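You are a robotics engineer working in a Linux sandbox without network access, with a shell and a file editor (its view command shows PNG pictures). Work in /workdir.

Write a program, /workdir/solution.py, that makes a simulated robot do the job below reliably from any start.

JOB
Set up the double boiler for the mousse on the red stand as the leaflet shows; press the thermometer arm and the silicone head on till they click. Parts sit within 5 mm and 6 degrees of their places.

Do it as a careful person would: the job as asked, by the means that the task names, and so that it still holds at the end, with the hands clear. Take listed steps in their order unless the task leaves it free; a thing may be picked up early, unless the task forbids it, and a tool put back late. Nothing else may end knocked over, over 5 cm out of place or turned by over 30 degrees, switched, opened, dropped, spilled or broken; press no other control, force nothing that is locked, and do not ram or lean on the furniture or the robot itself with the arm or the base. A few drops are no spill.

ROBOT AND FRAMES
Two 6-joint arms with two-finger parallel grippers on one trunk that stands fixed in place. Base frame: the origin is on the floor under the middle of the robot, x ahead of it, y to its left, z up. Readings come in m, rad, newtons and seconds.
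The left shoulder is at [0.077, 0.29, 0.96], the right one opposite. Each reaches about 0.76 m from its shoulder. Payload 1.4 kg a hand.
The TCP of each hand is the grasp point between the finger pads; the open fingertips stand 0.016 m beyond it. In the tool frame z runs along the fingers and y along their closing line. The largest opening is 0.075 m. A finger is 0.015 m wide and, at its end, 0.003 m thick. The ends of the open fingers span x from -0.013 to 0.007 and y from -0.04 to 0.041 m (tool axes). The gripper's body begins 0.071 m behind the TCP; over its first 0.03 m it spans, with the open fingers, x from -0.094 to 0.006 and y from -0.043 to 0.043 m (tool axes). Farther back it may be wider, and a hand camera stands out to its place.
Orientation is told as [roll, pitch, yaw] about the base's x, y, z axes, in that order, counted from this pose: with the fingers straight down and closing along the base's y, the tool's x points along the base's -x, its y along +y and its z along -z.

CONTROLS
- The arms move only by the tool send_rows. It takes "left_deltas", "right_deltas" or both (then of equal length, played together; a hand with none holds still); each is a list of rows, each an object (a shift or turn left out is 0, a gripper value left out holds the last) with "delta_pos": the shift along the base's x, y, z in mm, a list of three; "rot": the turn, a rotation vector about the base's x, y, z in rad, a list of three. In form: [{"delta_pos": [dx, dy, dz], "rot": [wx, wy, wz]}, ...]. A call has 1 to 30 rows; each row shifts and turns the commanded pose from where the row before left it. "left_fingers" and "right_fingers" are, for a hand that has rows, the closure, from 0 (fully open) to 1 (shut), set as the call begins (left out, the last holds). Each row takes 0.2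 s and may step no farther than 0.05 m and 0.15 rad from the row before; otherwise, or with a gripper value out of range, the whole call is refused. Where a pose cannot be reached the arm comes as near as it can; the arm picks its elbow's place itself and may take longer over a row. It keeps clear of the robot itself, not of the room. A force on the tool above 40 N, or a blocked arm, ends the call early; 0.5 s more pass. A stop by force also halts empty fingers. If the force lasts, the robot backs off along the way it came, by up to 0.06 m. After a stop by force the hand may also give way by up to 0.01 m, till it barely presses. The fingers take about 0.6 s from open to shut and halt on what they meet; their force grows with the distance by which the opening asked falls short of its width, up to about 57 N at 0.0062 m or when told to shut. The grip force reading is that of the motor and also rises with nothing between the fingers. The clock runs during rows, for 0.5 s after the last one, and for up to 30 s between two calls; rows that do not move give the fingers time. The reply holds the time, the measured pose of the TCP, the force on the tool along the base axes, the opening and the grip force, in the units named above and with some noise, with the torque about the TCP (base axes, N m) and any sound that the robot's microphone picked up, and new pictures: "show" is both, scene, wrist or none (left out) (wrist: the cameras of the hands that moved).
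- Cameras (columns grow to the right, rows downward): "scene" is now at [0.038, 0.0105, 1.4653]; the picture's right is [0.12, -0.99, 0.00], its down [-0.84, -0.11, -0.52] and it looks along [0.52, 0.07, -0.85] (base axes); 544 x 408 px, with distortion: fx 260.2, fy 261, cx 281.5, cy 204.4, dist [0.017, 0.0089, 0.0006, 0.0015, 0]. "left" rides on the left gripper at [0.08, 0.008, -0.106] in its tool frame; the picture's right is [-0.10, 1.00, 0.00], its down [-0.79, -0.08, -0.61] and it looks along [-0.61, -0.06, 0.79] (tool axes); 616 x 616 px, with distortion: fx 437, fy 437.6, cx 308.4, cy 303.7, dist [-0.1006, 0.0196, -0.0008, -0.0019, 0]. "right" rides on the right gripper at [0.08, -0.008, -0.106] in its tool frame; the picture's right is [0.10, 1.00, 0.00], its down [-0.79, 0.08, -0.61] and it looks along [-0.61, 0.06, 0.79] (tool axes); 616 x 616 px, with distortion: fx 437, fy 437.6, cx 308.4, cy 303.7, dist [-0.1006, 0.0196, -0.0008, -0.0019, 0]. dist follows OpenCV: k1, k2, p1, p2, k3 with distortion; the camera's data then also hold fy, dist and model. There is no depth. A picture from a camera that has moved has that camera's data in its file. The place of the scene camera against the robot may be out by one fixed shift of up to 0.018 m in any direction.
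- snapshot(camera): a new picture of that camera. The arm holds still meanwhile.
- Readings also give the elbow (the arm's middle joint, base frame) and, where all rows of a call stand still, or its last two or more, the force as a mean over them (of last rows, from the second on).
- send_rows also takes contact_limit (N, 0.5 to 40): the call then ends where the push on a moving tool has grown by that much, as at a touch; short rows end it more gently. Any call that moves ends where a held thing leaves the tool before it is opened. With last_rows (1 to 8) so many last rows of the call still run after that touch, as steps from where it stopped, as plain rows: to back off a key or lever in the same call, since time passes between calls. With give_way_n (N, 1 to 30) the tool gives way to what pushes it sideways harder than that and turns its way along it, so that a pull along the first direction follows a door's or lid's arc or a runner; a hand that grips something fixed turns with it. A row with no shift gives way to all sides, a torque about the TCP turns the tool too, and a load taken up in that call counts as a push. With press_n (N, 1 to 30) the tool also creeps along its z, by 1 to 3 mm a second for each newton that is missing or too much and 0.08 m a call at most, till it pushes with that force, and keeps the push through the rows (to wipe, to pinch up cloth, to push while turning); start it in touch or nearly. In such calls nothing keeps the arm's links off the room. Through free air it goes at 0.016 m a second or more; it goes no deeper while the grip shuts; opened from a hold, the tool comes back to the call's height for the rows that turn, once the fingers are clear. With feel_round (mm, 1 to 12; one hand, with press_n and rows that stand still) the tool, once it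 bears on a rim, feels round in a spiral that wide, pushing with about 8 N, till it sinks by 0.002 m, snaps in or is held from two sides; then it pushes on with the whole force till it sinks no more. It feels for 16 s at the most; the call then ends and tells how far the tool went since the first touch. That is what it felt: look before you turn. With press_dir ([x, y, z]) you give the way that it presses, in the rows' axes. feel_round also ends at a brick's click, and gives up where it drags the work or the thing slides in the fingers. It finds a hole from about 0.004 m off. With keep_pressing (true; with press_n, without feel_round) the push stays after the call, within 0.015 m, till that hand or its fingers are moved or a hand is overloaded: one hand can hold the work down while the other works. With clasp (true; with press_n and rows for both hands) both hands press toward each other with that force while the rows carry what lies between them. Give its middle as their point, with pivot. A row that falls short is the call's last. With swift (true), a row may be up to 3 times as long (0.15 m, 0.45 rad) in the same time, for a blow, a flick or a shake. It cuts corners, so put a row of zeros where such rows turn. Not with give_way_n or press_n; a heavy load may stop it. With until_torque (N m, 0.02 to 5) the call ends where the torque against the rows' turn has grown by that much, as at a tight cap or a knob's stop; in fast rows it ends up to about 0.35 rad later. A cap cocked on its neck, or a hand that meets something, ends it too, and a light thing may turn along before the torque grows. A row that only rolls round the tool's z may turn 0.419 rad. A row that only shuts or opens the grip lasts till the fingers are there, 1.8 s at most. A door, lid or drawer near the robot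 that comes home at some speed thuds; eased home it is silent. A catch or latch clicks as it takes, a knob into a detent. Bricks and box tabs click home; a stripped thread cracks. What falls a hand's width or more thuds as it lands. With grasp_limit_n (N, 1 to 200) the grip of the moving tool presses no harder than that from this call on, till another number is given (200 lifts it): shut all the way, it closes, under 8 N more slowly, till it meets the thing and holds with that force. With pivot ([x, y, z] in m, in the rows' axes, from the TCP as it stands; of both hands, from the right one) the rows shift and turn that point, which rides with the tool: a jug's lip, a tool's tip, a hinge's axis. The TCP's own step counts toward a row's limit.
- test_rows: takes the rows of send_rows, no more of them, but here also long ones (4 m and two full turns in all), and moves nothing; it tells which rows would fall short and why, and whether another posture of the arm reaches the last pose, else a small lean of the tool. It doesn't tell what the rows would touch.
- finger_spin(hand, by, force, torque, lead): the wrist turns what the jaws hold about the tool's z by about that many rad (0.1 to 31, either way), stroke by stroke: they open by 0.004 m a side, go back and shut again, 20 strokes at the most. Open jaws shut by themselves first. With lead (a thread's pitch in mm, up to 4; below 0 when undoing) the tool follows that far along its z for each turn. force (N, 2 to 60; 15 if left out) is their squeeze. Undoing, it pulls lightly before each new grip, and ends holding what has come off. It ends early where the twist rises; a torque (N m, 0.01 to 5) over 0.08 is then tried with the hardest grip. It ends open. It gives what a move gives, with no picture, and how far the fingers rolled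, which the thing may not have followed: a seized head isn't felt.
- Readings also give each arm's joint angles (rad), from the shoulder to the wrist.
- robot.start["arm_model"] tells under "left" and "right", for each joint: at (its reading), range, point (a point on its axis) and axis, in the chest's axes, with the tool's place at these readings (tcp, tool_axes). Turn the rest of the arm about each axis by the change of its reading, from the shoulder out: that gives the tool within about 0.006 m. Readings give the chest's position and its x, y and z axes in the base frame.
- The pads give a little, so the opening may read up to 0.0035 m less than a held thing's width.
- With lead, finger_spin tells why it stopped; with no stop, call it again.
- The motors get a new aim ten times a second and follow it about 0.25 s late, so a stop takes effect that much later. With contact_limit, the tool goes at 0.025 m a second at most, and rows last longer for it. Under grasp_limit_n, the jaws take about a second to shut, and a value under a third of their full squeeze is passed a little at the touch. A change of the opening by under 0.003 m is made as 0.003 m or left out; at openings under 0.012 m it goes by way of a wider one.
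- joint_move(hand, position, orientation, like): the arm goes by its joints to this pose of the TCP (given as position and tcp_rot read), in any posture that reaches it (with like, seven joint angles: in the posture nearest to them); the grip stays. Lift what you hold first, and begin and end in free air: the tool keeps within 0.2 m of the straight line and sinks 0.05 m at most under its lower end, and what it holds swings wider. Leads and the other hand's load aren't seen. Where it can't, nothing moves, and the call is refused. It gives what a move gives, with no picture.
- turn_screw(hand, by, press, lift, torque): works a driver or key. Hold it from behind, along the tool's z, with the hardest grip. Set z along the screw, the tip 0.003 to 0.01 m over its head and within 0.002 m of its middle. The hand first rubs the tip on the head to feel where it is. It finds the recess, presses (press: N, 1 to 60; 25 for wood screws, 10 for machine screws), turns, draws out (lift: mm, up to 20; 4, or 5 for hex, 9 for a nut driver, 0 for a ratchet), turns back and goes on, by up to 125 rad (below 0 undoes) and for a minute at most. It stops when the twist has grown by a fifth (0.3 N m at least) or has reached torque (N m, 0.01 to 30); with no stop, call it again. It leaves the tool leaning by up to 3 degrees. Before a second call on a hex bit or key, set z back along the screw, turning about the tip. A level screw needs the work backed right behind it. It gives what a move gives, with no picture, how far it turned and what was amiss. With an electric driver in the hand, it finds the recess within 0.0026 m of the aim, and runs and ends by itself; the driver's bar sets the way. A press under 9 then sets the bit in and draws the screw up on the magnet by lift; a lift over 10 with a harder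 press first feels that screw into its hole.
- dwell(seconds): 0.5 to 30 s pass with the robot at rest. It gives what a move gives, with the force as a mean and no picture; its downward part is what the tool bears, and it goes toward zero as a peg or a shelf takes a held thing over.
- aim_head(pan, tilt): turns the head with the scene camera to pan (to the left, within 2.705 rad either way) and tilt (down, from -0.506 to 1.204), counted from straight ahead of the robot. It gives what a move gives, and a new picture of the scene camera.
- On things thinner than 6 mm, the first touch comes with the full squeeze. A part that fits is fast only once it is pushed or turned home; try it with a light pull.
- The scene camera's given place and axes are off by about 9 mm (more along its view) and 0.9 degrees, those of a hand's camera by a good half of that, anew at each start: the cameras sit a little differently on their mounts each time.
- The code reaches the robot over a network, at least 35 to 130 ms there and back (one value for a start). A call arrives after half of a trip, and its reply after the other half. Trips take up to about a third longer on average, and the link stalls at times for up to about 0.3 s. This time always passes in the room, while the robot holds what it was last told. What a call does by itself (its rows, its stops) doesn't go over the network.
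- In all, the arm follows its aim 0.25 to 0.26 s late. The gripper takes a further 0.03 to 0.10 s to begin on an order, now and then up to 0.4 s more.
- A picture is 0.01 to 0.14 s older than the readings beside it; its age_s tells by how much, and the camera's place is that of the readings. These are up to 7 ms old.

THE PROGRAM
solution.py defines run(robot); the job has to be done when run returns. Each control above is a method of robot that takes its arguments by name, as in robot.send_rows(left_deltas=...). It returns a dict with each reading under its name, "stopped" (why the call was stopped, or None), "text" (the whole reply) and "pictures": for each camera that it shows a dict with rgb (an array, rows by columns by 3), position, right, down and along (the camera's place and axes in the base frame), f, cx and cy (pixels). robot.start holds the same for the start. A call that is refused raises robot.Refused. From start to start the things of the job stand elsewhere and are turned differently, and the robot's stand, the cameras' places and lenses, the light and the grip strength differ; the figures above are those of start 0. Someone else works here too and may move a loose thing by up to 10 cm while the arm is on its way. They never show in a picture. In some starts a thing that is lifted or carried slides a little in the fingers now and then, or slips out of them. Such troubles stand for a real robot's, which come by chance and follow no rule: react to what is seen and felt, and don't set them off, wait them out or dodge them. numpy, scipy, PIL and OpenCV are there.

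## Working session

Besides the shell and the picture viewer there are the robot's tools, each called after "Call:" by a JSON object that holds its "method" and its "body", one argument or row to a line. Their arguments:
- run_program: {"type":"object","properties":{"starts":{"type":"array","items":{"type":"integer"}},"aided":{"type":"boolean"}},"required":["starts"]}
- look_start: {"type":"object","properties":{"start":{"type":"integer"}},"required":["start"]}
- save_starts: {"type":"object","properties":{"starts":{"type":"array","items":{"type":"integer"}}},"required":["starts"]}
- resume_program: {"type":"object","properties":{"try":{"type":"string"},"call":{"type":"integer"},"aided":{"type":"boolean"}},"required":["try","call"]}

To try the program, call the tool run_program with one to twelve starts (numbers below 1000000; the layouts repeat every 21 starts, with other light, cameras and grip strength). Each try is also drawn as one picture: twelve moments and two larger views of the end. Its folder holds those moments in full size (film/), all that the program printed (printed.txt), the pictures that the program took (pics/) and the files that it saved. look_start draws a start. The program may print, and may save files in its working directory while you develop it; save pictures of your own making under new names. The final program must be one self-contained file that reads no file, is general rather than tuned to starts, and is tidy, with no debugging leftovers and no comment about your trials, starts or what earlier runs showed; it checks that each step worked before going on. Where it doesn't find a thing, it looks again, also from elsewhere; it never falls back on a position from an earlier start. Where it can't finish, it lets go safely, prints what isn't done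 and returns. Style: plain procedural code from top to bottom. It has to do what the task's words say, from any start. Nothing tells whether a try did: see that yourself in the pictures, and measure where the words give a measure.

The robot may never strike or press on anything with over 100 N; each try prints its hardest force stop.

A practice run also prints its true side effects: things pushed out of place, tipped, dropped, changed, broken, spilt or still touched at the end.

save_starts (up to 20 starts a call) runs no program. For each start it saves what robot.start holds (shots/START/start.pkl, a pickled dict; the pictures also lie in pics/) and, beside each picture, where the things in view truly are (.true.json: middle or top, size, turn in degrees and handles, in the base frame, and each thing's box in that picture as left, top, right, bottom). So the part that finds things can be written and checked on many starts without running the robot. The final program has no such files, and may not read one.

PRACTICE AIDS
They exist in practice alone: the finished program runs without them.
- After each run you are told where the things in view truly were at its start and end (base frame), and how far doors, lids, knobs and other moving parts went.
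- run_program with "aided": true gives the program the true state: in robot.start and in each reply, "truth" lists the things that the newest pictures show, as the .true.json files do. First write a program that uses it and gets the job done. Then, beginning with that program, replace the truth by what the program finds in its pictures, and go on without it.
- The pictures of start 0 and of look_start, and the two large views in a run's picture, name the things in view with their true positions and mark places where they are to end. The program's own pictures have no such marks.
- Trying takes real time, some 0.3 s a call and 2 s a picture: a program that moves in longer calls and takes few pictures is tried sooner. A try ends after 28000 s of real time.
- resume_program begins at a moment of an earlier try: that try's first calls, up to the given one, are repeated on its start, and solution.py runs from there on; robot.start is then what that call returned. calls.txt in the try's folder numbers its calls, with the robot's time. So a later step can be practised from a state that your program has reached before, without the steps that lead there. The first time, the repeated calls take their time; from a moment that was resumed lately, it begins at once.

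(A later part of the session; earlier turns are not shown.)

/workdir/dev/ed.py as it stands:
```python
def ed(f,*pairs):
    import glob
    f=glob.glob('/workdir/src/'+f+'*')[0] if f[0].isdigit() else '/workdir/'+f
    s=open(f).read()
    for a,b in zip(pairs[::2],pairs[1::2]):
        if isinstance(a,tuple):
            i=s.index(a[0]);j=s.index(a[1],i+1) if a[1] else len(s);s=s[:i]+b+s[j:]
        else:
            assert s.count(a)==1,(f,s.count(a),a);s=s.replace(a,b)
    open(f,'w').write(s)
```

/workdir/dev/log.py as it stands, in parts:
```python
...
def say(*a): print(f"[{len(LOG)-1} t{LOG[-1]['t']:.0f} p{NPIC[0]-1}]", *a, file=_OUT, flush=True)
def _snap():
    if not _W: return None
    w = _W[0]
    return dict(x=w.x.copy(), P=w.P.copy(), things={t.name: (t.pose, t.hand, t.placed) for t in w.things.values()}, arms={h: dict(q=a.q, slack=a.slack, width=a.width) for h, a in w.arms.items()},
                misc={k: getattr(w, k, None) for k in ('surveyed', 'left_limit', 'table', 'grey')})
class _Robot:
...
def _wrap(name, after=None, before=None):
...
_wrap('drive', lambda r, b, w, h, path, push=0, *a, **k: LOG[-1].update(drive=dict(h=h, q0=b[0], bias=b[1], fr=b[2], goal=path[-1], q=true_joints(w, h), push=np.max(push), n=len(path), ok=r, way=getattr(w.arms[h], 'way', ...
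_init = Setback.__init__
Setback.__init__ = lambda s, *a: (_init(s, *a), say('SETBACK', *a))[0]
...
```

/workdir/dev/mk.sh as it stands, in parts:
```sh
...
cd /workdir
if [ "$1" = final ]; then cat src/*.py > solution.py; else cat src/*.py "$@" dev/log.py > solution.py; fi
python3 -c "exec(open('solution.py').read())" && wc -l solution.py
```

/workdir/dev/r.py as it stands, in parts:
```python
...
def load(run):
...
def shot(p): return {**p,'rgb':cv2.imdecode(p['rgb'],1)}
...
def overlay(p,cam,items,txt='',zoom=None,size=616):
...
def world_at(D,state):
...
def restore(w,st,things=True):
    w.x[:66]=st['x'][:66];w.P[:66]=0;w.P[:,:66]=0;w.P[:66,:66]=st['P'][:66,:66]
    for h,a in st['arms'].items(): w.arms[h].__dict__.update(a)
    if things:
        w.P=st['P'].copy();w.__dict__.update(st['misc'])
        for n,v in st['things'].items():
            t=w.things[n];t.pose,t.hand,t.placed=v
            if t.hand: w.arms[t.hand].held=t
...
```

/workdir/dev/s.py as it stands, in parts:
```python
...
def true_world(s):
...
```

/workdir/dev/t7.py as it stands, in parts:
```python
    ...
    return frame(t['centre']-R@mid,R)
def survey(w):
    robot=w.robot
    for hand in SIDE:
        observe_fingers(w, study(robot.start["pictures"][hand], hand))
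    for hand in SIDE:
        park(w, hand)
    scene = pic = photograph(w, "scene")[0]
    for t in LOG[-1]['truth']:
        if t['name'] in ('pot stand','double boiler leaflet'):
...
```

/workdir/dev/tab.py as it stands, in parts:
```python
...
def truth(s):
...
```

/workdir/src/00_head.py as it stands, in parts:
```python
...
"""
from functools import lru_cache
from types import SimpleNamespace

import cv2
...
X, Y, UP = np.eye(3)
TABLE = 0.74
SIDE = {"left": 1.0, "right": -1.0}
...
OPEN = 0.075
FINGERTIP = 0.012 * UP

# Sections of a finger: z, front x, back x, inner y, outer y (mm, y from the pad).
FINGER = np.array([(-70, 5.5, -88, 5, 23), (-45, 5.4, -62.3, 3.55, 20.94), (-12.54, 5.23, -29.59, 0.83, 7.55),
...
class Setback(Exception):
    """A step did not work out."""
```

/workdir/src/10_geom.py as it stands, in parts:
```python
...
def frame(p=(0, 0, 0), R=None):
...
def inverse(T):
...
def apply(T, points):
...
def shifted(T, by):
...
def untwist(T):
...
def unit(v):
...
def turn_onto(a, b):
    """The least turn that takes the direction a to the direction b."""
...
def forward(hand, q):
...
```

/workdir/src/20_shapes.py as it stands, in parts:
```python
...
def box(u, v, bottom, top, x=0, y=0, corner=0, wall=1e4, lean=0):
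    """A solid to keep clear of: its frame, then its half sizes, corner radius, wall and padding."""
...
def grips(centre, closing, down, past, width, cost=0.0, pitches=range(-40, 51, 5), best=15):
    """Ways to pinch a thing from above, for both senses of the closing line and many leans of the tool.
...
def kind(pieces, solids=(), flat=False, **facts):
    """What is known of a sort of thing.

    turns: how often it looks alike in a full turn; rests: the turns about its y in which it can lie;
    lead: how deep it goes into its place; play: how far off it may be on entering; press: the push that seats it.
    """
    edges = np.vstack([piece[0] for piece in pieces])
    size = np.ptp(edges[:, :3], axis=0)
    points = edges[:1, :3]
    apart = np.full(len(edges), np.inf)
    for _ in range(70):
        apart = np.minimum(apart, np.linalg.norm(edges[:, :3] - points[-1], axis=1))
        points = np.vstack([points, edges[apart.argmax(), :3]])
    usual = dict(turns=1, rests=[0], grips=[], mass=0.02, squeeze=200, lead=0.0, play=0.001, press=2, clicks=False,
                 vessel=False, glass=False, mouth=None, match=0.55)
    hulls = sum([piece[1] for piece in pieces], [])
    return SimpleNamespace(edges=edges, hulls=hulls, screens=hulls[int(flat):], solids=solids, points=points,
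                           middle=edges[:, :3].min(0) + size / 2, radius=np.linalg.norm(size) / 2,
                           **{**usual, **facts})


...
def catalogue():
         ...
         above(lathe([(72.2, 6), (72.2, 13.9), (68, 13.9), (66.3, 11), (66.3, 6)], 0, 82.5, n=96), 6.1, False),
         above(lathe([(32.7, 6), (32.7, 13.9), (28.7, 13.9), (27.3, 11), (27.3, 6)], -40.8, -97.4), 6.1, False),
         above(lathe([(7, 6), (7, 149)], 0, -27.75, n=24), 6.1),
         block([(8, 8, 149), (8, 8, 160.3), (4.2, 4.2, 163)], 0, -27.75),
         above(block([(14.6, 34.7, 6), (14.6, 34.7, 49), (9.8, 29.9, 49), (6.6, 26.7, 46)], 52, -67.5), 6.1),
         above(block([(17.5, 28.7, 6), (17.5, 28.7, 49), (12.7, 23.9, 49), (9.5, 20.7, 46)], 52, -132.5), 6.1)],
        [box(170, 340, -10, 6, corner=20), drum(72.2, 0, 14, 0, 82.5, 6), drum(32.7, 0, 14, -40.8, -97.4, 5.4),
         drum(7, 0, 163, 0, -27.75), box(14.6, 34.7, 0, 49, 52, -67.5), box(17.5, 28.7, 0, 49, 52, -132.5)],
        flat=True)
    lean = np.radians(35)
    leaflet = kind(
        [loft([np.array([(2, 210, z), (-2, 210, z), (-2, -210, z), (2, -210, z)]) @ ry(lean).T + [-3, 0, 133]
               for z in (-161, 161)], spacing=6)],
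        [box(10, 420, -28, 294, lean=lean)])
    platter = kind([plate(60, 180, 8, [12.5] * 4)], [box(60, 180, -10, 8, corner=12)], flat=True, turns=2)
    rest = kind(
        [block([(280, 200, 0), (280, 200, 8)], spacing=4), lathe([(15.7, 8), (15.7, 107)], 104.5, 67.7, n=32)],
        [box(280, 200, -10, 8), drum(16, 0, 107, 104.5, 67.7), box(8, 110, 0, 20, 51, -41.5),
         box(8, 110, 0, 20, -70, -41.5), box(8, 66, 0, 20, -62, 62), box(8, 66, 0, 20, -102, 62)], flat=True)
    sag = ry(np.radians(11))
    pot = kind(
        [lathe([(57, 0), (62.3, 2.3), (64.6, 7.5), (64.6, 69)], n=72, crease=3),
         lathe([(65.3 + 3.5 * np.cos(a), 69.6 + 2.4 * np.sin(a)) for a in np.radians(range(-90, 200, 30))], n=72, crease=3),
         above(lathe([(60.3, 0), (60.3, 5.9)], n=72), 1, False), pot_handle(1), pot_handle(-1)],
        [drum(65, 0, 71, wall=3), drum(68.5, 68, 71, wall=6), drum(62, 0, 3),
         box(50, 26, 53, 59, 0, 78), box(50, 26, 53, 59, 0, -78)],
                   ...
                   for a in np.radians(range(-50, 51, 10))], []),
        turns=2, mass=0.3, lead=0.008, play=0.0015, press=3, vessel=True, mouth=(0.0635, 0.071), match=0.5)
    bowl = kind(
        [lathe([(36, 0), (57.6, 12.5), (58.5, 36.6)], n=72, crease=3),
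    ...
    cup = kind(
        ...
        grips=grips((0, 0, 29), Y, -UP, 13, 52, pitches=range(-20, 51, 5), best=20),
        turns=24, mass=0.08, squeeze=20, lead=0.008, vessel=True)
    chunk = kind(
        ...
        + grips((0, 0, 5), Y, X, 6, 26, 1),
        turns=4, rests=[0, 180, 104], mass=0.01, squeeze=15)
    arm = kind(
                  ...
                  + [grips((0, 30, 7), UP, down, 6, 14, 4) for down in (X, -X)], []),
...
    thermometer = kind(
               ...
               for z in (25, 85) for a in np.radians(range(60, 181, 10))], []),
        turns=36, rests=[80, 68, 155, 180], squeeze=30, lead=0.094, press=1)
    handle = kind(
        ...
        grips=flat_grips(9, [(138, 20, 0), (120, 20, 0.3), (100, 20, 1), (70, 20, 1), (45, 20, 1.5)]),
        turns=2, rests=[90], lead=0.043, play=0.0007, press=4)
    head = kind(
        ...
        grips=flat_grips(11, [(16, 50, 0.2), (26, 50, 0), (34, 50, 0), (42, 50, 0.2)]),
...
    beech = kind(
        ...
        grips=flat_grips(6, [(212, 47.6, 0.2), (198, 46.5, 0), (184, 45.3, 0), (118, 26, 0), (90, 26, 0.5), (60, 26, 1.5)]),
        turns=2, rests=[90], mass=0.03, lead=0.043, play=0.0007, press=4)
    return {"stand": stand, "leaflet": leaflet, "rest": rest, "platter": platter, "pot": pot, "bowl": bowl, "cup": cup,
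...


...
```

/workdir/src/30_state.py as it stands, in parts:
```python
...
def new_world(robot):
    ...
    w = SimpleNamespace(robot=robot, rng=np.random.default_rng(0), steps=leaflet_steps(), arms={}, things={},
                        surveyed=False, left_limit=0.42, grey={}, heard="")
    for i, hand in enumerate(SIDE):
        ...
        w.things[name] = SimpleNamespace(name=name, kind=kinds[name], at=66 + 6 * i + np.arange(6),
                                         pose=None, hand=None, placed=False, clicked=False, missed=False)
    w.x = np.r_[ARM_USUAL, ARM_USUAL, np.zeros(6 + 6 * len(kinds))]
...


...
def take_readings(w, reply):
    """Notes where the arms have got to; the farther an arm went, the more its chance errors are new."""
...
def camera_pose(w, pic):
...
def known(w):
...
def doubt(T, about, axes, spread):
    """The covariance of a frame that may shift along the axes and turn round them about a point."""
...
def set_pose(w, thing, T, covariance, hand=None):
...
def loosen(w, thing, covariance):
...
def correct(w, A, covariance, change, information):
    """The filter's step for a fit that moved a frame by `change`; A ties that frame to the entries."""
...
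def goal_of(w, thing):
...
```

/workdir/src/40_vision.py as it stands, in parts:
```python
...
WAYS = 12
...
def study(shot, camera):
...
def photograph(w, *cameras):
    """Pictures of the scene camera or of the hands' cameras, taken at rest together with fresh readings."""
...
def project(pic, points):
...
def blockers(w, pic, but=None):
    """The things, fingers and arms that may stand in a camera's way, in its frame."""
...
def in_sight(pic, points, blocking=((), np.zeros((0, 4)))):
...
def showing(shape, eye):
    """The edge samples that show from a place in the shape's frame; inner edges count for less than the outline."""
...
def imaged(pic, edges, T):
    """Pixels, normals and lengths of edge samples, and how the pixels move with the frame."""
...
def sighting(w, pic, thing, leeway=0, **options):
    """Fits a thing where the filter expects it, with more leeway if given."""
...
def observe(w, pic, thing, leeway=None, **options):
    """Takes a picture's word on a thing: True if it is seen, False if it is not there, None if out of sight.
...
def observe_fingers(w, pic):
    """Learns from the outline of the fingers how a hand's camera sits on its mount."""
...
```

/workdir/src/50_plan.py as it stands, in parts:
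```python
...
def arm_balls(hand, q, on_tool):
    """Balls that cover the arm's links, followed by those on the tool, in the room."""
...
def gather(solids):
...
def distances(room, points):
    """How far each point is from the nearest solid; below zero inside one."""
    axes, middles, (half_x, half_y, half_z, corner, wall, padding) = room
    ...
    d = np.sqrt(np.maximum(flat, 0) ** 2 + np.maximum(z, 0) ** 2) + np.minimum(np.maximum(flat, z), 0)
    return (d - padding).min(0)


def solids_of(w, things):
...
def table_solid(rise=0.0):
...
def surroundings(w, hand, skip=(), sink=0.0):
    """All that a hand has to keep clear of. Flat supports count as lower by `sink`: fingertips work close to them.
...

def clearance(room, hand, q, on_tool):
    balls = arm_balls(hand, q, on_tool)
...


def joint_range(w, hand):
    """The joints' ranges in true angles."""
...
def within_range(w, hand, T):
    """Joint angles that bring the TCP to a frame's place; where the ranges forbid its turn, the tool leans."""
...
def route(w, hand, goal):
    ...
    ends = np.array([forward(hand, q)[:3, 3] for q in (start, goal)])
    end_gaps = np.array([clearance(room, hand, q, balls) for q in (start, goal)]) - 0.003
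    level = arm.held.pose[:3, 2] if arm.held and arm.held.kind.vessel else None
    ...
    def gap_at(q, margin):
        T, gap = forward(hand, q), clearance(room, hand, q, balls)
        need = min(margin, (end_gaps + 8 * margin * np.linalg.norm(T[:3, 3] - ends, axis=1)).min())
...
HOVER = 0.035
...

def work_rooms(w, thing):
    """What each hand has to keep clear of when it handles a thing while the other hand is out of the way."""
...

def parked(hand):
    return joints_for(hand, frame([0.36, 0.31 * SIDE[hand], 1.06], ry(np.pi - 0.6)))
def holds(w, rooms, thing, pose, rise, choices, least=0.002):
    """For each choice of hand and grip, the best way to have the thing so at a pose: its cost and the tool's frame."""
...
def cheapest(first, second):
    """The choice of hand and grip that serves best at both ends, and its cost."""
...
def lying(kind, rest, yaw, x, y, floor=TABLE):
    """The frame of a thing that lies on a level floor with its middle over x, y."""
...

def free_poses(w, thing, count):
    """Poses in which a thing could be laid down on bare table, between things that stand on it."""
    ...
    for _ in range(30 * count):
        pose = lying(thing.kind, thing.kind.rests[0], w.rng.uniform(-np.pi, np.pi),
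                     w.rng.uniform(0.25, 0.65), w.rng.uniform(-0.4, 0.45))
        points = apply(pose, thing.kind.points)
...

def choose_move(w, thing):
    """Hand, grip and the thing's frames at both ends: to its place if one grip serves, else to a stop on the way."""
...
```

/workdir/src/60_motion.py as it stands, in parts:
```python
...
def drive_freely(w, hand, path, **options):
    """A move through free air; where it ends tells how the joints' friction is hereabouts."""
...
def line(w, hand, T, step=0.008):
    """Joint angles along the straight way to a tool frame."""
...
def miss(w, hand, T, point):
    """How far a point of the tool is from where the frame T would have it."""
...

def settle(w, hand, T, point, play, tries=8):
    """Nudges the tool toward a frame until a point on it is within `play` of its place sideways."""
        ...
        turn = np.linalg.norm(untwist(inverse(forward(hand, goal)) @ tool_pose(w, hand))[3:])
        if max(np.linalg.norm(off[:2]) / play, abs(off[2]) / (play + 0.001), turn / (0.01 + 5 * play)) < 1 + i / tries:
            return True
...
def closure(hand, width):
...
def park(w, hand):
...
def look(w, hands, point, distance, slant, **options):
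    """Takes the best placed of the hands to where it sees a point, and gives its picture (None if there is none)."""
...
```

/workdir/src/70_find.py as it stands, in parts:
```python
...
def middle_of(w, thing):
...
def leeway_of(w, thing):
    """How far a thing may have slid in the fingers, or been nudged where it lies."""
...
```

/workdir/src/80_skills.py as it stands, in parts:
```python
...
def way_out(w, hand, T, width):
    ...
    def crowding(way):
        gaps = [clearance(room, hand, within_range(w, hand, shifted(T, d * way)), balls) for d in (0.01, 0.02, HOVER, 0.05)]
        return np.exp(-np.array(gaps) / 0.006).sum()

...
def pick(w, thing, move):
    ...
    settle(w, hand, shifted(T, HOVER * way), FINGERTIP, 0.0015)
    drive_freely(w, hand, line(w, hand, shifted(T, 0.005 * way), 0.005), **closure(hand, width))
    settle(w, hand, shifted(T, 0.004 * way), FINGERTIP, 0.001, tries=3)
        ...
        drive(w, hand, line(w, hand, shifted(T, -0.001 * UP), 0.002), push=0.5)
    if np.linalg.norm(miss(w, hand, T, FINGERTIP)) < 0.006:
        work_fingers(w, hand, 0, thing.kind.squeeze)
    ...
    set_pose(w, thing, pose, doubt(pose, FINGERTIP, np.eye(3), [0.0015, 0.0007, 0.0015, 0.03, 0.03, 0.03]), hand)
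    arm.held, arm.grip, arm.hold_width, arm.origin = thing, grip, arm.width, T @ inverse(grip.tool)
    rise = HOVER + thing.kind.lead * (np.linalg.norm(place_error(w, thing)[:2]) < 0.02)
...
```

```bash
cd /workdir/dev; python3 -c "
from tab import truth
print([t for s in (19,20,6) for t in truth(s) if 'dial' in t['name']])" | cut -c1-500; python3 - <<'EOF'
from ed import ed
ed('20','        flat=True)\n    lean','        flat=True, colour=(-0.45, 0.7, -0.33))\n    lean',
'[box(10, 420, -28, 294, lean=lean)])','[box(14, 430, -28, 299, lean=lean), box(193, 420, 0, 3)], colour=(0.35, 0.05, -0.06), yaws=0.6)',
'corner=12)], flat=True, turns=2)','corner=12)],\n                   flat=True, turns=2, colour=(0.45, 0.03, -0.05))',
'box(8, 66, 0, 20, -102, 62)], flat=True)','box(8, 66, 0, 20, -102, 62)],\n        flat=True, colour=(-0.5, 0.2, -0.21))',
'mouth=(0.0635, 0.071), match=0.5)','mouth=(0.0635, 0.071), match=0.5,\n        colour=(-0.1, 0.03, -0.03))',
'lead=0.008, vessel=True)','lead=0.008, vessel=True, colour=(-0.1, 0.24, -0.45))',
'mass=0.01, squeeze=15)','mass=0.01, squeeze=15, colour=(-0.75, 0.16, -0.12))',
'rests=[0, 90, -90, 180], lead=0.014, play=0.0007, press=3, clicks=True)','rests=[0, 90, -90, 180], lead=0.014, play=0.0007, press=3, clicks=True, colour=(-0.8, 0.02, -0.01))',
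'rests=[80, 68, 155, 180]','rests=[80, 155, 180]',
'turns=2, rests=[90], lead=0.043, play=0.0007, press=4)','turns=2, rests=[90], floor=0.02, lead=0.043, play=0.0007, press=4, colour=(0.58, 0.02, -0.01))',
'turns=2, rests=[90], lead=0.028, play=0.0007, press=3, clicks=True)','turns=2, rests=[90], floor=0.02, lead=0.028, play=0.0007, press=3, clicks=True, colour=(0.05, -0.02, 0.095))',
'turns=2, rests=[90], mass=0.03, lead=0.043, play=0.0007, press=4)','turns=2, rests=[90], floor=0.02, lead=0.043, play=0.0007, press=4, colour=(0.3, 0.16, -0.27))',
'usual = dict(turns=1, rests=[0], grips=[], mass=0.02, squeeze=200, lead=0.0, play=0.001, press=2, clicks=False,\n                 vessel',
'usual = dict(turns=1, yaws=np.pi, rests=[0], floor=0.0, colour=(0, 0, 0), grips=[], mass=0.02, squeeze=200,\n                 lead=0.0, play=0.001, press=2, clicks=False, vessel',
'points=points,\n','points=points,\n                           core=(points + np.roll(points, 7, 0) + np.roll(points, 19, 0)) / 3, flat=flat,\n')
ed('30','clicked=False, missed=False)','clicked=False, missed=False, views=0)')
ed('50','How far each point is from the nearest solid; below zero inside one.','For each solid, how far each point is from it; below zero inside.','return (d - padding).min(0)','return d - padding',
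('def clearance(','def joint_range'),'''def gaps(room, hand, q, on_tool):
    balls = arm_balls(hand, q, on_tool)
    return (distances(room, balls[:, :3]) - balls[:, 3]).min(1)


def clearance(room, hand, q, on_tool):
    return gaps(room, hand, q, on_tool).min()


''','end_gaps = np.array([clearance(room','end_gaps = np.array([gaps(room',
('        T, gap = forward(hand, q), clearance','\n    def leg'),'''        T, gap = forward(hand, q), gaps(room, hand, q, balls)
        need = (end_gaps + 8 * margin * np.linalg.norm(T[:3, 3] - ends, axis=1, keepdims=True)).min(0)
        clear = (gap >= np.minimum(need, margin)).all()
        return gap.min() if clear and (level is None or T[2, :3] @ level > np.cos(tilt)) else None
''',
('def work_rooms','def parked'),'''def work_rooms(w, thing, later=False):
    """What each hand has to keep clear of when it handles a thing: now, or when the steps before it are done."""
    view = SimpleNamespace(**vars(w))
    view.things = {name: SimpleNamespace(**vars(other)) for name, other in w.things.items()}
    view.arms = {hand: SimpleNamespace(**{**vars(arm), "q": parked(hand)}) for hand, arm in w.arms.items()}
    for name in list(w.steps)[:list(w.steps).index(thing.name) if later else 0]:
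        view.things[name].pose = goal_of(view, view.things[name])
    return {hand: surroundings(view, hand, [thing.name], sink=0.008) for hand in SIDE}, goal_of(view, thing)


''',
'def free_poses(w, thing, count):','def free_poses(w, thing, rest, count):','lying(thing.kind, thing.kind.rests[0], w.rng.uniform(-np.pi, np.pi),\n                     w.rng','lying(thing.kind, rest, w.rng.uniform(-np.pi, np.pi), w.rng',
('def choose_move',None),'''def all_choices(thing):
    return [(hand, i) for hand in SIDE for i in range(len(thing.kind.grips))]


def least_cost(ways):
    return min([way.cost for way in ways.values()], default=100)


def ways_to_pick(w, thing, later=False):
    rooms, choices = work_rooms(w, thing, later)[0], all_choices(thing)
    return holds(w, rooms, thing, thing.pose, 0.015, choices) or holds(w, rooms, thing, thing.pose, 0, choices, -0.003)


def ways_to_put(w, thing, later=False):
    (rooms, goal), choices = work_rooms(w, thing, later), all_choices(thing)
    return (holds(w, rooms, thing, goal, thing.kind.lead + 0.01, choices)
            or holds(w, rooms, thing, goal, thing.kind.lead, choices, -0.001))


def choose_move(w, thing, early=False):
    """Hand, grip and the thing's frames at both ends: to its place if one grip serves, else to a stop on the way.

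    An early move always ends at a stop. A thing that lies upside down is first turned on its side.
    """
    (rooms, _), (later, goal) = work_rooms(w, thing), work_rooms(w, thing, early)
    picks, puts = ways_to_pick(w, thing), ways_to_put(w, thing, early)
    if not picks or not puts:
        raise Setback(f"no grip reaches the {thing.name}" + (" in its place" if picks else ""))
    choice, best = cheapest(picks, {} if early else puts)
    end, final, detour = puts.get(choice), True, 3
    if best > detour + 3 + least_cost(picks) + least_cost(puts):
        ranked = [sorted(ways, key=lambda c: ways[c].cost) for ways in (picks, puts)]
        for rest in thing.kind.rests[:2]:
            for pose in free_poses(w, thing, rest, 300 if best > 50 or rest == thing.kind.rests[0] else 0):
                tried = [ways[:3] + [ways[i] for i in w.rng.integers(len(ways), size=6)] for ways in ranked]
                stops = holds(w, rooms, thing, pose, 0.015, tried[0])
                first, cost = cheapest(picks, stops)
                if cost + detour < best:
                    onward = cheapest(holds(w, later, thing, pose, 0.03, tried[1], 0.006), puts)[1]
                    cost += detour + min(onward, 40 if rest == thing.kind.rests[0] else 60)
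                    if cost < best:
                        choice, best, end, final = first, cost, stops[first], False
    if choice is None:
        raise Setback(f"no way to bring the {thing.name} to its place")
    return SimpleNamespace(hand=choice[0], grip=thing.kind.grips[choice[1]], final=final, cost=best, stop=end.pose,
                           pick_turn=inverse(thing.pose) @ picks[choice].pose, put_turn=inverse(goal) @ end.pose)


def order_chunks(w):
    """Fills the chunks' places in the order that leaves the fingers the most room."""
    names = [name for name in w.steps if name.startswith("chunk")]

    def cost(places):
        w.steps.update(zip(names, places))
        return sum(least_cost(ways_to_put(w, w.things[name], True)) ** 2 for name in names)

    w.steps.update(zip(names, min(permutations([w.steps[name] for name in names]), key=cost)))


''')
ed('20','rests=[0, 180, 104]','rests=[0, 104, 180]')
ed('00','from functools import lru_cache\n','from functools import lru_cache\nfrom itertools import permutations\n')
ed('80','        gaps = [clearance(room, hand, within_range(w, hand, shifted(T, d * way)), balls) for d in (0.01, 0.02, HOVER, 0.05)]\n        return np.exp(-np.array(gaps) / 0.006).sum()',
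'        postures = [within_range(w, hand, shifted(T, d * way)) for d in (0.01, 0.02, HOVER, 0.05)]\n        return sum(np.exp(-clearance(room, hand, q, balls) / 0.006) for q in postures)',
('    drive_freely(w, hand, line(w, hand, shifted(T, 0.005 * way)','    if np.linalg.norm(miss(w, hand, T, FINGERTIP)) < 0.006'),'''    drive_freely(w, hand, line(w, hand, shifted(T, 0.003 * way), 0.005), **closure(hand, width))
    settle(w, hand, T, FINGERTIP, 0.001, 0.0008, tries=4)
''')
ed('60','def settle(w, hand, T, point, play, tries=8):','def settle(w, hand, T, point, play, height=0.002, tries=8):','abs(off[2]) / (play + 0.001)','abs(off[2]) / height')
ed('70',('def survey',None),'''def tones_at(pic, points):
    return cv2.remap(pic.image, project(pic, points).astype("f4"), None, cv2.INTER_LINEAR)


def note_grey(w, pic):
    """Notes how a camera shows the bare table round the stand; colours are told against that."""
    points = apply(w.things["stand"].pose, np.mgrid[-0.2:0.2:0.015, -0.23:0.4:0.015, 0:1].reshape(3, -1).T)
    points = points[distances(gather(solids_of(w, known(w))), points).min(0) > 0.015]
    points = apply(inverse(camera_pose(w, pic)), points)
    w.greys[pic.camera] += list(tones_at(pic, points[None])[0, in_sight(pic, points, blockers(w, pic))])


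def suits(w, pic, shape, points):
    """How well the colours at points (rows by columns, camera axes) suit a shape."""
    grey = np.median(w.greys[pic.camera] or pic.image[::8, ::8].reshape(-1, 3), axis=0)
    spread = [0.45, 0.07, 0.07] + np.abs(shape.colour) * [0, 0.3, 0.35]
    return 1 / (1 + (((tones_at(pic, points) - grey - shape.colour) / spread) ** 2).sum(-1) ** 2)


def unclaimed(w, pic, thing, points):
    """Which points (camera axes) show in a part of the picture that no other known thing takes up."""
    camera = camera_pose(w, pic)
    on_table = points * ((TABLE - camera[2, 3]) / (points @ camera[2, :3]))[:, None]
    return in_sight(pic, on_table, blockers(w, pic, thing))


def likely_poses(w, pic, thing, rest):
    """Slides a thing's outline over the whole table at every turn; gives scores and frames of the best spots."""
    shape, camera, cell, tile, rim = thing.kind, camera_pose(w, pic), 0.002, 60, 300
    eye, to_camera = camera[:3, 3], inverse(camera)
    level = apply(lying(shape, rest, 0, 0, 0, TABLE + shape.floor), shape.points)[:, 2].mean()
    grid = np.moveaxis(np.mgrid[:360, :660, :1][..., 0], 0, -1) * cell + [0.18, -0.64, level]
    points = apply(to_camera, grid)
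    free = unclaimed(w, pic, thing, points[1::3, 1::3].reshape(-1, 3)).reshape(120, 220).repeat(3, 0).repeat(3, 1)
    pixels, slack = project(pic, points).astype("f4"), 1 + 0.002 * pic.focal[0] / np.linalg.norm(points, axis=2)
    near = np.stack([1 / (1 + (cv2.remap(far, pixels, None, cv2.INTER_LINEAR) / slack) ** 2) for far in pic.far])
    colour = suits(w, pic, shape, points) * free
    maps = np.concatenate([np.where(free, near - 0.6 * near.mean(0) - 0.15, 0), colour[None]])
    maps = np.pad(maps.astype("f4"), [(0, 0), (rim, rim), (rim, rim)])
    span = shape.yaws / (shape.turns if rest % 180 == 0 else 1)
    found = []
    for i, j in np.ndindex(grid.shape[0] // tile, grid.shape[1] // tile):
        part = np.s_[i * tile:(i + 1) * tile, j * tile:(j + 1) * tile]
        if (colour[part] > 0.4).sum() < 20:
            continue
        middle, best = grid[part].mean((0, 1)), (-1, None)
        for yaw in np.linspace(-span, span, int(2 * span * min(shape.radius, 0.15) / 0.007) + 1, endpoint=False):
            T = lying(shape, rest, yaw, *middle[:2], TABLE + shape.floor)
            edges = showing(shape, apply(inverse(T), eye))
            edges = edges[np.searchsorted(np.cumsum(edges[:, 13]) / edges[:, 13].sum(), (np.arange(60) + 0.5) / 60)]
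            normals = imaged(pic, edges, to_camera @ T)[1]
            ways = np.round(np.arctan2(normals[:, 1], normals[:, 0]) / np.pi * WAYS) % WAYS
            rays = apply(T, np.vstack([edges[:, :3], shape.core[:20]])) - eye
            cells = (eye + rays * (level - eye[2]) / rays[:, 2:] - middle)[:, :2] / cell
            cells = np.c_[np.r_[ways, [WAYS] * 20], np.clip(cells.round(), -rim, rim) + rim + [i * tile, j * tile]]
            score = sum(maps[k, a:a + tile, b:b + tile] for k, a, b in cells.astype(int).tolist()) / 60
            if score.max() > best[0]:
                best = score.max(), shifted(T, grid[part].reshape(-1, 3)[score.argmax()] - middle)
        found.append(best)
    return sorted(found, key=lambda pair: -pair[0])[:3]


def come_to_rest(w, thing, T, eye):
    """Moves a frame along the line of sight until the thing lies on the table or on a board."""
    boards = gather([table_solid()] + solids_of(w, [other for other in known(w) if other.kind.flat and thing.kind.grips]))
    ray = unit(eye - apply(T, thing.kind.middle))
    points = apply(T, np.vstack([thing.kind.points, thing.kind.core]))
    for rise in np.arange(0, 0.023, 0.001) - thing.kind.floor:
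        if distances(boards, points + rise * ray / ray[2]).min() > -0.0005:
            return shifted(T, rise * ray / ray[2])
    return T


def spot(w, pic, thing, guesses=(), least=0.62):
    """Searches a picture for a thing; if it is found, its place is noted."""
    shape, camera = thing.kind, camera_pose(w, pic)
    scored = sorted([(score - 0.03 * i, i, T) for i, rest in enumerate(shape.rests)
                     for score, T in likely_poses(w, pic, thing, rest)], key=lambda entry: -entry[0])
    poses = [(0, T) for T in guesses] + [(i, come_to_rest(w, thing, T, camera[:3, 3])) for score, i, T in scored[:5] if score > 0.3]
    tilt = 0.004 / shape.radius if shape.grips and not shape.vessel else 0.005
    best = None
    for i, T in poses:
        middle = apply(T, shape.middle)
        spread = (doubt(T, middle, np.eye(3), [0.003, 0.003, 0.0007, tilt, tilt, 0.005 / shape.radius])
                  + doubt(T, middle, turn_onto(UP, unit(camera[:3, 3] - middle)), [0, 0, 0.004 * (tilt > 0.01), 0, 0, 0]))
        set_pose(w, thing, T, spread)
        found = sighting(w, pic, thing, least=0.4 if shape.radius > 0.09 else 0.6)
        if found and found.surprise < 25:
            core = apply(found.T, shape.core)
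            free = unclaimed(w, pic, thing, core)
            colour = suits(w, pic, shape, core[None])[0] @ free / max(free.sum(), 0.7 * len(core))
            merit = found.match - 0.6 * max(0.6 - colour, 0) - 0.2 * (1 - found.share) - 0.02 * i
            if merit > least:
                least, best = merit, (T, spread, found)
    thing.pose = None
    if best:
        T, spread, found = best
        set_pose(w, thing, T, spread)
        correct(w, found.A, found.covariance, found.change, found.information)
        thing.views = int(pic.camera != "scene")
    return bool(best)


def take_stock(w, pic, wanted):
    """Checks what is known against a picture, and searches it for the wanted things that aren't known."""
    for thing in known(w):
        if thing.name == "leaflet":
            loosen(w, thing, leeway_of(w, thing) / 25)
        seen = observe(w, pic, thing, leeway_of(w, thing) if thing.views < 2 else None, least=0.25 if thing.kind.flat else 0.6)
        thing.views += bool(seen)
        if seen is False and thing.views < 2 and thing in wanted:
            thing.pose = None
    for thing in wanted:
        if thing.pose is None:
            guesses = [goal_of(w, thing)] if thing.handled else []
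            if thing.name == "thermometer" and w.things["rest"].pose is not None:
                guesses.append(w.things["rest"].pose @ frame(HOLDER))
            spot(w, pic, thing, guesses)


def look_down(w, point, distance, but=None):
    """A hand's picture of a point from about straight above, or at least from well aside the direction `but`."""
    def liking(rays, q):
        return 6 * rays[:, 2] + 0.5 * q[:, 5] ** 2 + (0 if but is None else 25 * np.maximum(rays @ but - 0.8, 0))

    return look(w, SIDE, point, distance, (0, 0.9), liking=liking)


def confirm(w, wanted):
    """Looks closely at each thing that has been seen only once; what isn't there is forgotten again."""
    for thing in wanted:
        ray = None
        for _ in range(3):
            if thing.pose is not None and thing.views < 2:
                point = middle_of(w, thing)
                pic = look_down(w, point, np.array([0.27, 0.33]) + thing.kind.radius, ray)
                if pic:
                    ray = unit(point - camera_pose(w, pic)[:3, 3])
                    take_stock(w, pic, wanted)


def overview(w, wanted):
    """Takes the arms out of the scene camera's way, and searches its picture for things."""
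    for hand in SIDE:
        park(w, hand)
    pic = photograph(w, "scene")[0]
    for thing in wanted:
        if thing.pose is None and spot(w, pic, thing, least=0.5) and thing.name == "stand":
            note_grey(w, pic)


def sweep(w, wanted, thorough=False):
    """Goes over the table with the hands' cameras until the wanted things are found."""
    for side in (1, -1):
        for x, y in [(-0.15, 0.11), (-0.15, 0.34), (0.12, 0.34), (0.1, 0.13)]:
            if thorough or any(thing.pose is None for thing in wanted):
                point = apply(w.things["stand"].pose, [x, side * y, 0]) + w.rng.normal(0, [0.015, 0.015, 0])
                pic = look_down(w, point, (0.36, 0.42))
                if pic:
                    take_stock(w, pic, wanted)


def find(w, wanted, near=None):
    """Searches for things: first where they were, then in the scene camera's picture, then all over the table."""
    w.surveyed = False
    try:
        if near is not None:
            pic = look_down(w, near, (0.33, 0.4))
            if pic:
                take_stock(w, pic, wanted)
        for search in (overview, sweep, sweep, None):
            confirm(w, wanted)
            if search and any(thing.pose is None for thing in wanted):
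                search(w, wanted)
    finally:
        w.surveyed = True


def calibrate(w, hand):
    """Learns an arm's errors by looking at the stand from four postures that differ as much as they can."""
    stand, postures = w.things["stand"], []

    def liking(rays, q):
        return -1.5 * np.min([np.linalg.norm(q - other, axis=1) for other in postures], axis=0, initial=2)

    for _ in range(7):
        pic = look(w, [hand], apply(stand.pose, 0.03 * UP), (0.3, 0.42), (0.2, 1 if postures else 0.6), liking=liking)
        if pic and not postures:
            observe_fingers(w, pic)
        if pic and observe(w, pic, stand, tries=4):
            note_grey(w, pic)
            postures.append(w.arms[hand].q)
        if len(postures) == 4:
            park(w, hand)
            return
    raise Setback(f"the {hand} hand's camera does not find the stand")


def survey(w):
    """Finds the stand and the leaflet, calibrates both arms on the stand and finds all other things."""
    for hand in SIDE:
        observe_fingers(w, study(w.robot.start["pictures"][hand], hand))
    stand, leaflet, *others = w.things.values()
    for pan, tilt in [(0, 0.85), (0.3, 0.95), (-0.3, 0.95), (0, 1)]:
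        overview(w, [stand, leaflet])
        if stand.pose is not None and leaflet.pose is not None:
            break
        w.robot.aim_head(pan=pan, tilt=tilt)
    else:
        raise Setback("the stand or the leaflet is not to be seen")
    for hand in SIDE:
        calibrate(w, hand)
    stand.views = leaflet.views = 2
    sweep(w, others, thorough=True)
    find(w, others)
    points = np.vstack([apply(thing.pose, thing.kind.points) for thing in known(w)])
    w.left_limit = max(w.left_limit, points[:, 1].max() + 0.02)
    w.table = ConvexHull(points[:, :2]).equations


''')
ed('00','FINGERTIP = 0.012 * UP\n','FINGERTIP = 0.012 * UP\nHOLDER = np.array([0.1045, 0.0677, 0.013])\n')
ed('30','grey={}, heard','greys={"scene": [], "left": [], "right": []}, heard','placed=False, clicked','handled=False, clicked')
ed('80','    arm.held, arm.grip,','    thing.handled = True\n    arm.held, arm.grip,')
ed('dev/log.py','t.hand, t.placed)','t.hand, t.views)',"'table', 'grey')})","'table')}, greys={c: [np.median(g, 0)] if g else [] for c, g in w.greys.items()})",
"_init = Setback","_wrap('spot', lambda r, b, w, pic, t, *a, **k: r and say('FOUND', t.name, pic.camera, getattr(pic, 'n', -1), middle_of(w, t) * 1000, 'tilt', round(np.degrees(np.arccos(t.pose[2, 2] * .99999)))))\n_init = Setback")
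ed('dev/r.py','t.pose,t.hand,t.placed=v','t.pose,t.hand,t.views=v',"w.__dict__.update(st['misc'])","w.__dict__.update(st['misc']);w.greys={c:list(g) for c,g in st.get('greys',w.greys).items()}")
EOF
cat > f1.py <<'EOF'
from r import *
import s as S
for run in sys.argv[1:]:
    D=load(run);w=world_at(D,D['pics'][0][0]['state']);W=true_world(int(run.split('_')[1])%21);t0=time.time()
    stand,leaflet,*others=w.things.values();pic=study(shot(D['pics'][0][2]),'scene')
    spot(w,pic,stand,least=.5);note_grey(w,pic);spot(w,pic,leaflet,least=.5);print(run,'scene',round(time.time()-t0),[(untwist(inverse(W.things[t.name].pose)@t.pose)*1000).round() for t in known(w)])
    restore(w,D['pics'][16][0]['state'],False);stand.pose=D['pics'][16][0]['state']['things']['stand'][0];set_pose(w,stand,stand.pose,np.eye(6)*1e-6);stand.views=leaflet.views=2
    for i in ([1,2,3,4,9,10,11,12,5,6,7,8,13,14,15,16] if run=='12_0' else range(1,17)):
        r,c,p=D['pics'][i];take_readings(w,r);pic=study(shot(p),c)
        for h,a in r['state']['arms'].items(): w.arms[h].slack=a['slack']
        if len(w.greys[c])<1 or i in ([1,2,3,4,9,10,11,12] if run=='12_0' else range(1,9)): observe(w,pic,stand);note_grey(w,pic);continue
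        b={t.name for t in known(w)};t0=time.time();take_stock(w,pic,others);a={t.name for t in known(w)};print(' ',i,round(time.time()-t0),'+',a-b,'-',b-a)
    G=W.things['stand'].pose@inverse(stand.pose)
    print([(t.name,t.views,min([((apply(G,middle_of(w,t))-middle_of(W,u))*1000).round().tolist() for u in known(W) if u.name[:5]==t.name[:5] and len(u.name)==len(t.name)],key=np.linalg.norm,default=None)) for t in known(w)])
EOF
python3 f1.py 12_0 13_1 & python3 f1.py 13_2 > /tmp/o2; wait; cat /tmp/o2
```

```text
[{'name': 'dial thermometer', 'centre': [0.591, -0.202, 0.808], 'size': [0.04, 0.04, 0.115], 'yaw': -90.0, 'tilt': 0, 'foot_top_z': [0.751, 0.866], 'box': [192, 431, 235, 450]}, {'name': 'dial thermometer', 'centre': [0.703, -0.337, 0.797], 'size': [0.04, 0.04, 0.115], 'yaw': 153.0, 'tilt': 180, 'foot_top_z': [0.74, 0.855], 'box': [350, 433, 381, 519]}, {'name': 'dial thermometer', 'centre': [0.531, -0.198, 0.808], 'size': [0.04, 0.04, 0.115], 'yaw': 10.0, 'tilt': 154, 'foot_top_z': [0.746, 0.87
12_0 scene 6 [array([-11.,  -6.,   1.,  -0.,  -1.,   9.]), array([-51., -17.,   0.,   1.,  -0., -73.])]
  5 20 + {'chunk 1', 'platter', 'cup', 'chunk 3', 'chunk 2', 'thermometer arm'} - set()
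  6 14 + {'bowl', 'pot', 'thermometer'} - set()
  7 2 + set() - set()
  8 1 + set() - set()
  13 8 + set() - set()
  14 6 + {'rest', 'spatula handle', 'beech spatula', 'silicone head'} - set()
  15 1 + set() - set()
  16 0 + set() - set()
[('stand', 6, [0.0, 0.0, -0.0]), ('leaflet', 2, [-41.0, -11.0, -0.0]), ('rest', 2, [3.0, -2.0, -1.0]), ('platter', 4, [0.0, 1.0, -1.0]), ('pot', 1, [-4.0, -0.0, 0.0]), ('bowl', 2, [-5.0, 1.0, -1.0]), ('cup', 1, [-0.0, -0.0, -1.0]), ('beech spatula', 1, [2.0, -1.0, -1.0]), ('spatula handle', 2, [0.0, -1.0, 1.0]), ('silicone head', 2, [-1.0, -1.0, 3.0]), ('thermometer arm', 3, [-2.0, -0.0, -2.0]), ('chunk 1', 2, [-0.0, -0.0, 1.0]), ('chunk 2', 2, [1.0, 1.0, -1.0]), ('chunk 3', 3, [0.0, -0.0, -2.0]), ('thermometer', 4, [-0.0, 0.0, -1.0])]
13_1 scene 7 [array([-29.,  10.,   1.,   0.,  -1.,  10.]), array([-5.,  7.,  0., -1.,  0., 27.])]
  9 14 + {'chunk 1', 'platter', 'cup', 'chunk 3', 'chunk 2', 'thermometer'} - set()
  10 8 + {'pot', 'thermometer arm'} - set()
  11 1 + {'bowl'} - set()
  12 2 + set() - set()
  13 6 + set() - {'thermometer'}
  14 7 + {'rest', 'spatula handle', 'beech spatula', 'silicone head'} - set()
  15 3 + {'thermometer'} - set()
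  16 0 + set() - set()
[('stand', 6, [0.0, -0.0, 0.0]), ('leaflet', 2, [6.0, -8.0, 0.0]), ('rest', 3, [0.0, -3.0, -1.0]), ('platter', 5, [-1.0, -3.0, -0.0]), ('pot', 1, [-1.0, -0.0, 1.0]), ('bowl', 1, [-2.0, 1.0, 0.0]), ('cup', 2, [-0.0, -1.0, -0.0]), ('beech spatula', 1, [-0.0, -2.0, 1.0]), ('spatula handle', 1, [1.0, -3.0, -1.0]), ('silicone head', 1, [-1.0, -2.0, 3.0]), ('thermometer arm', 1, [-193.0, 550.0, -5.0]), ('chunk 1', 2, [-0.0, -1.0, -2.0]), ('chunk 2', 2, [-1.0, 0.0, 1.0]), ('chunk 3', 2, [191.0, -100.0, 4.0]), ('thermometer', 1, [283.0, 33.0, -4.0])]
13_2 scene 8 [array([ 18., -19.,   1.,  -0.,  -2.,  -1.]), array([ 25., -32.,   0.,   0.,   0.,  16.])]
  9 25 + {'chunk 2', 'chunk 3', 'platter', 'chunk 1', 'cup', 'thermometer arm'} - set()
  10 12 + {'pot', 'thermometer'} - set()
  11 3 + {'bowl'} - set()
  12 3 + set() - set()
  13 6 + set() - set()
  14 6 + {'rest', 'spatula handle', 'beech spatula', 'silicone head'} - set()
  15 0 + set() - set()
  16 0 + set() - set()
[('stand', 6, [0.0, 0.0, 0.0]), ('leaflet', 2, [22.0, -45.0, -0.0]), ('rest', 3, [0.0, -1.0, -2.0]), ('platter', 4, [0.0, 0.0, -1.0]), ('pot', 1, [3.0, -1.0, 0.0]), ('bowl', 1, [0.0, 1.0, -0.0]), ('cup', 2, [1.0, -1.0, -1.0]), ('beech spatula', 1, [0.0, -1.0, -2.0]), ('spatula handle', 1, [-4.0, -226.0, -20.0]), ('silicone head', 1, [-3.0, -1.0, 1.0]), ('thermometer arm', 4, [1.0, -2.0, -2.0]), ('chunk 1', 3, [-0.0, 0.0, -1.0]), ('chunk 2', 3, [0.0, -0.0, -2.0]), ('chunk 3', 2, [0.0, -1.0, 2.0]), ('thermometer', 1, [-219.0, 459.0, -5.0])]
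```

```bash
cd /workdir/dev; python3 - <<'EOF'
from ed import ed
ed('70',"        thing.views = int(pic.camera != \"scene\")\n","        thing.views, thing.merit = int(pic.camera != \"scene\"), least\n")
ed('dev/f1.py',"print(' ',i,round(time.time()-t0),'+',a-b,'-',b-a)","print(' ',i,round(time.time()-t0),'+',[(n,round(float(w.things[n].merit),2)) for n in a-b],'-',b-a,end='');ims.append(ov(p,pic))",
"for run in sys","ov=lambda p,pic:overlay(p,pic.camera,[(t.name,inverse(camera_pose(w,pic))@t.pose,1) for t in known(w)],size=616 if pic.camera!='scene' else 1100)[:616,-616-250*(pic.camera=='scene'):][:,:616]\nfor run in sys",
"    restore(w,D['pics'][16]","    ims=[ov(D['pics'][0][2],pic)]\n    restore(w,D['pics'][16]","    G=W.things","    pickle.dump(ims,open('/tmp/ims'+run,'wb'))\n    G=W.things")
EOF
python3 f1.py 13_1 | cut -c1-520 & python3 f1.py 13_2 | cut -c1-520 > /tmp/o2; wait; cat /tmp/o2; python3 -c "
from mont import *
a,b=[pickle.load(open('/tmp/ims13_%d'%i,'rb')) for i in (1,2)];grid([a[0],a[1],a[2],a[7],b[0],b[2],b[6],b[8]],4,scale=.7)"
```

```text
13_1 scene 6 [array([-29.,  10.,   1.,   0.,  -1.,  10.]), array([-5.,  7.,  0., -1.,  0., 27.])]
  9 19 + [('chunk 3', 0.67), ('thermometer', 0.74), ('chunk 2', 0.91), ('chunk 1', 0.95), ('cup', 0.9), ('platter', 0.76)] - set()  10 11 + [('thermometer arm', 0.73), ('pot', 0.91)] - set()  11 2 + [('bowl', 0.87)] - set()  12 2 + [] - set()  13 7 + [] - {'thermometer'}  14 7 + [('silicone head', 0.94), ('spatula handle', 0.85), ('rest', 0.87), ('beech spatula', 0.74)] - set()  15 3 + [('thermometer', 0.71)] - set()  16 0 + [] - set()[('stand', 6, [0.0, -0.0, 0.0]), ('leaflet', 2, [6.0, -8.0, 0.0]), ('rest', 3, [0
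13_2 scene 9 [array([ 18., -19.,   1.,  -0.,  -2.,  -1.]), array([ 25., -32.,   0.,   0.,   0.,  16.])]
  9 25 + [('platter', 0.96), ('chunk 1', 0.9), ('thermometer arm', 0.82), ('cup', 0.74), ('chunk 2', 0.88), ('chunk 3', 0.79)] - set()  10 9 + [('thermometer', 0.64), ('pot', 0.87)] - set()  11 2 + [('bowl', 0.8)] - set()  12 2 + [] - set()  13 5 + [] - set()  14 5 + [('silicone head', 0.85), ('spatula handle', 0.81), ('beech spatula', 0.77), ('rest', 0.93)] - set()  15 0 + [] - set()  16 0 + [] - set()[('stand', 6, [0.0, 0.0, 0.0]), ('leaflet', 2, [22.0, -45.0, -0.0]), ('rest', 3, [0.0, -1.0, -2.0]), ('platter', 4
```

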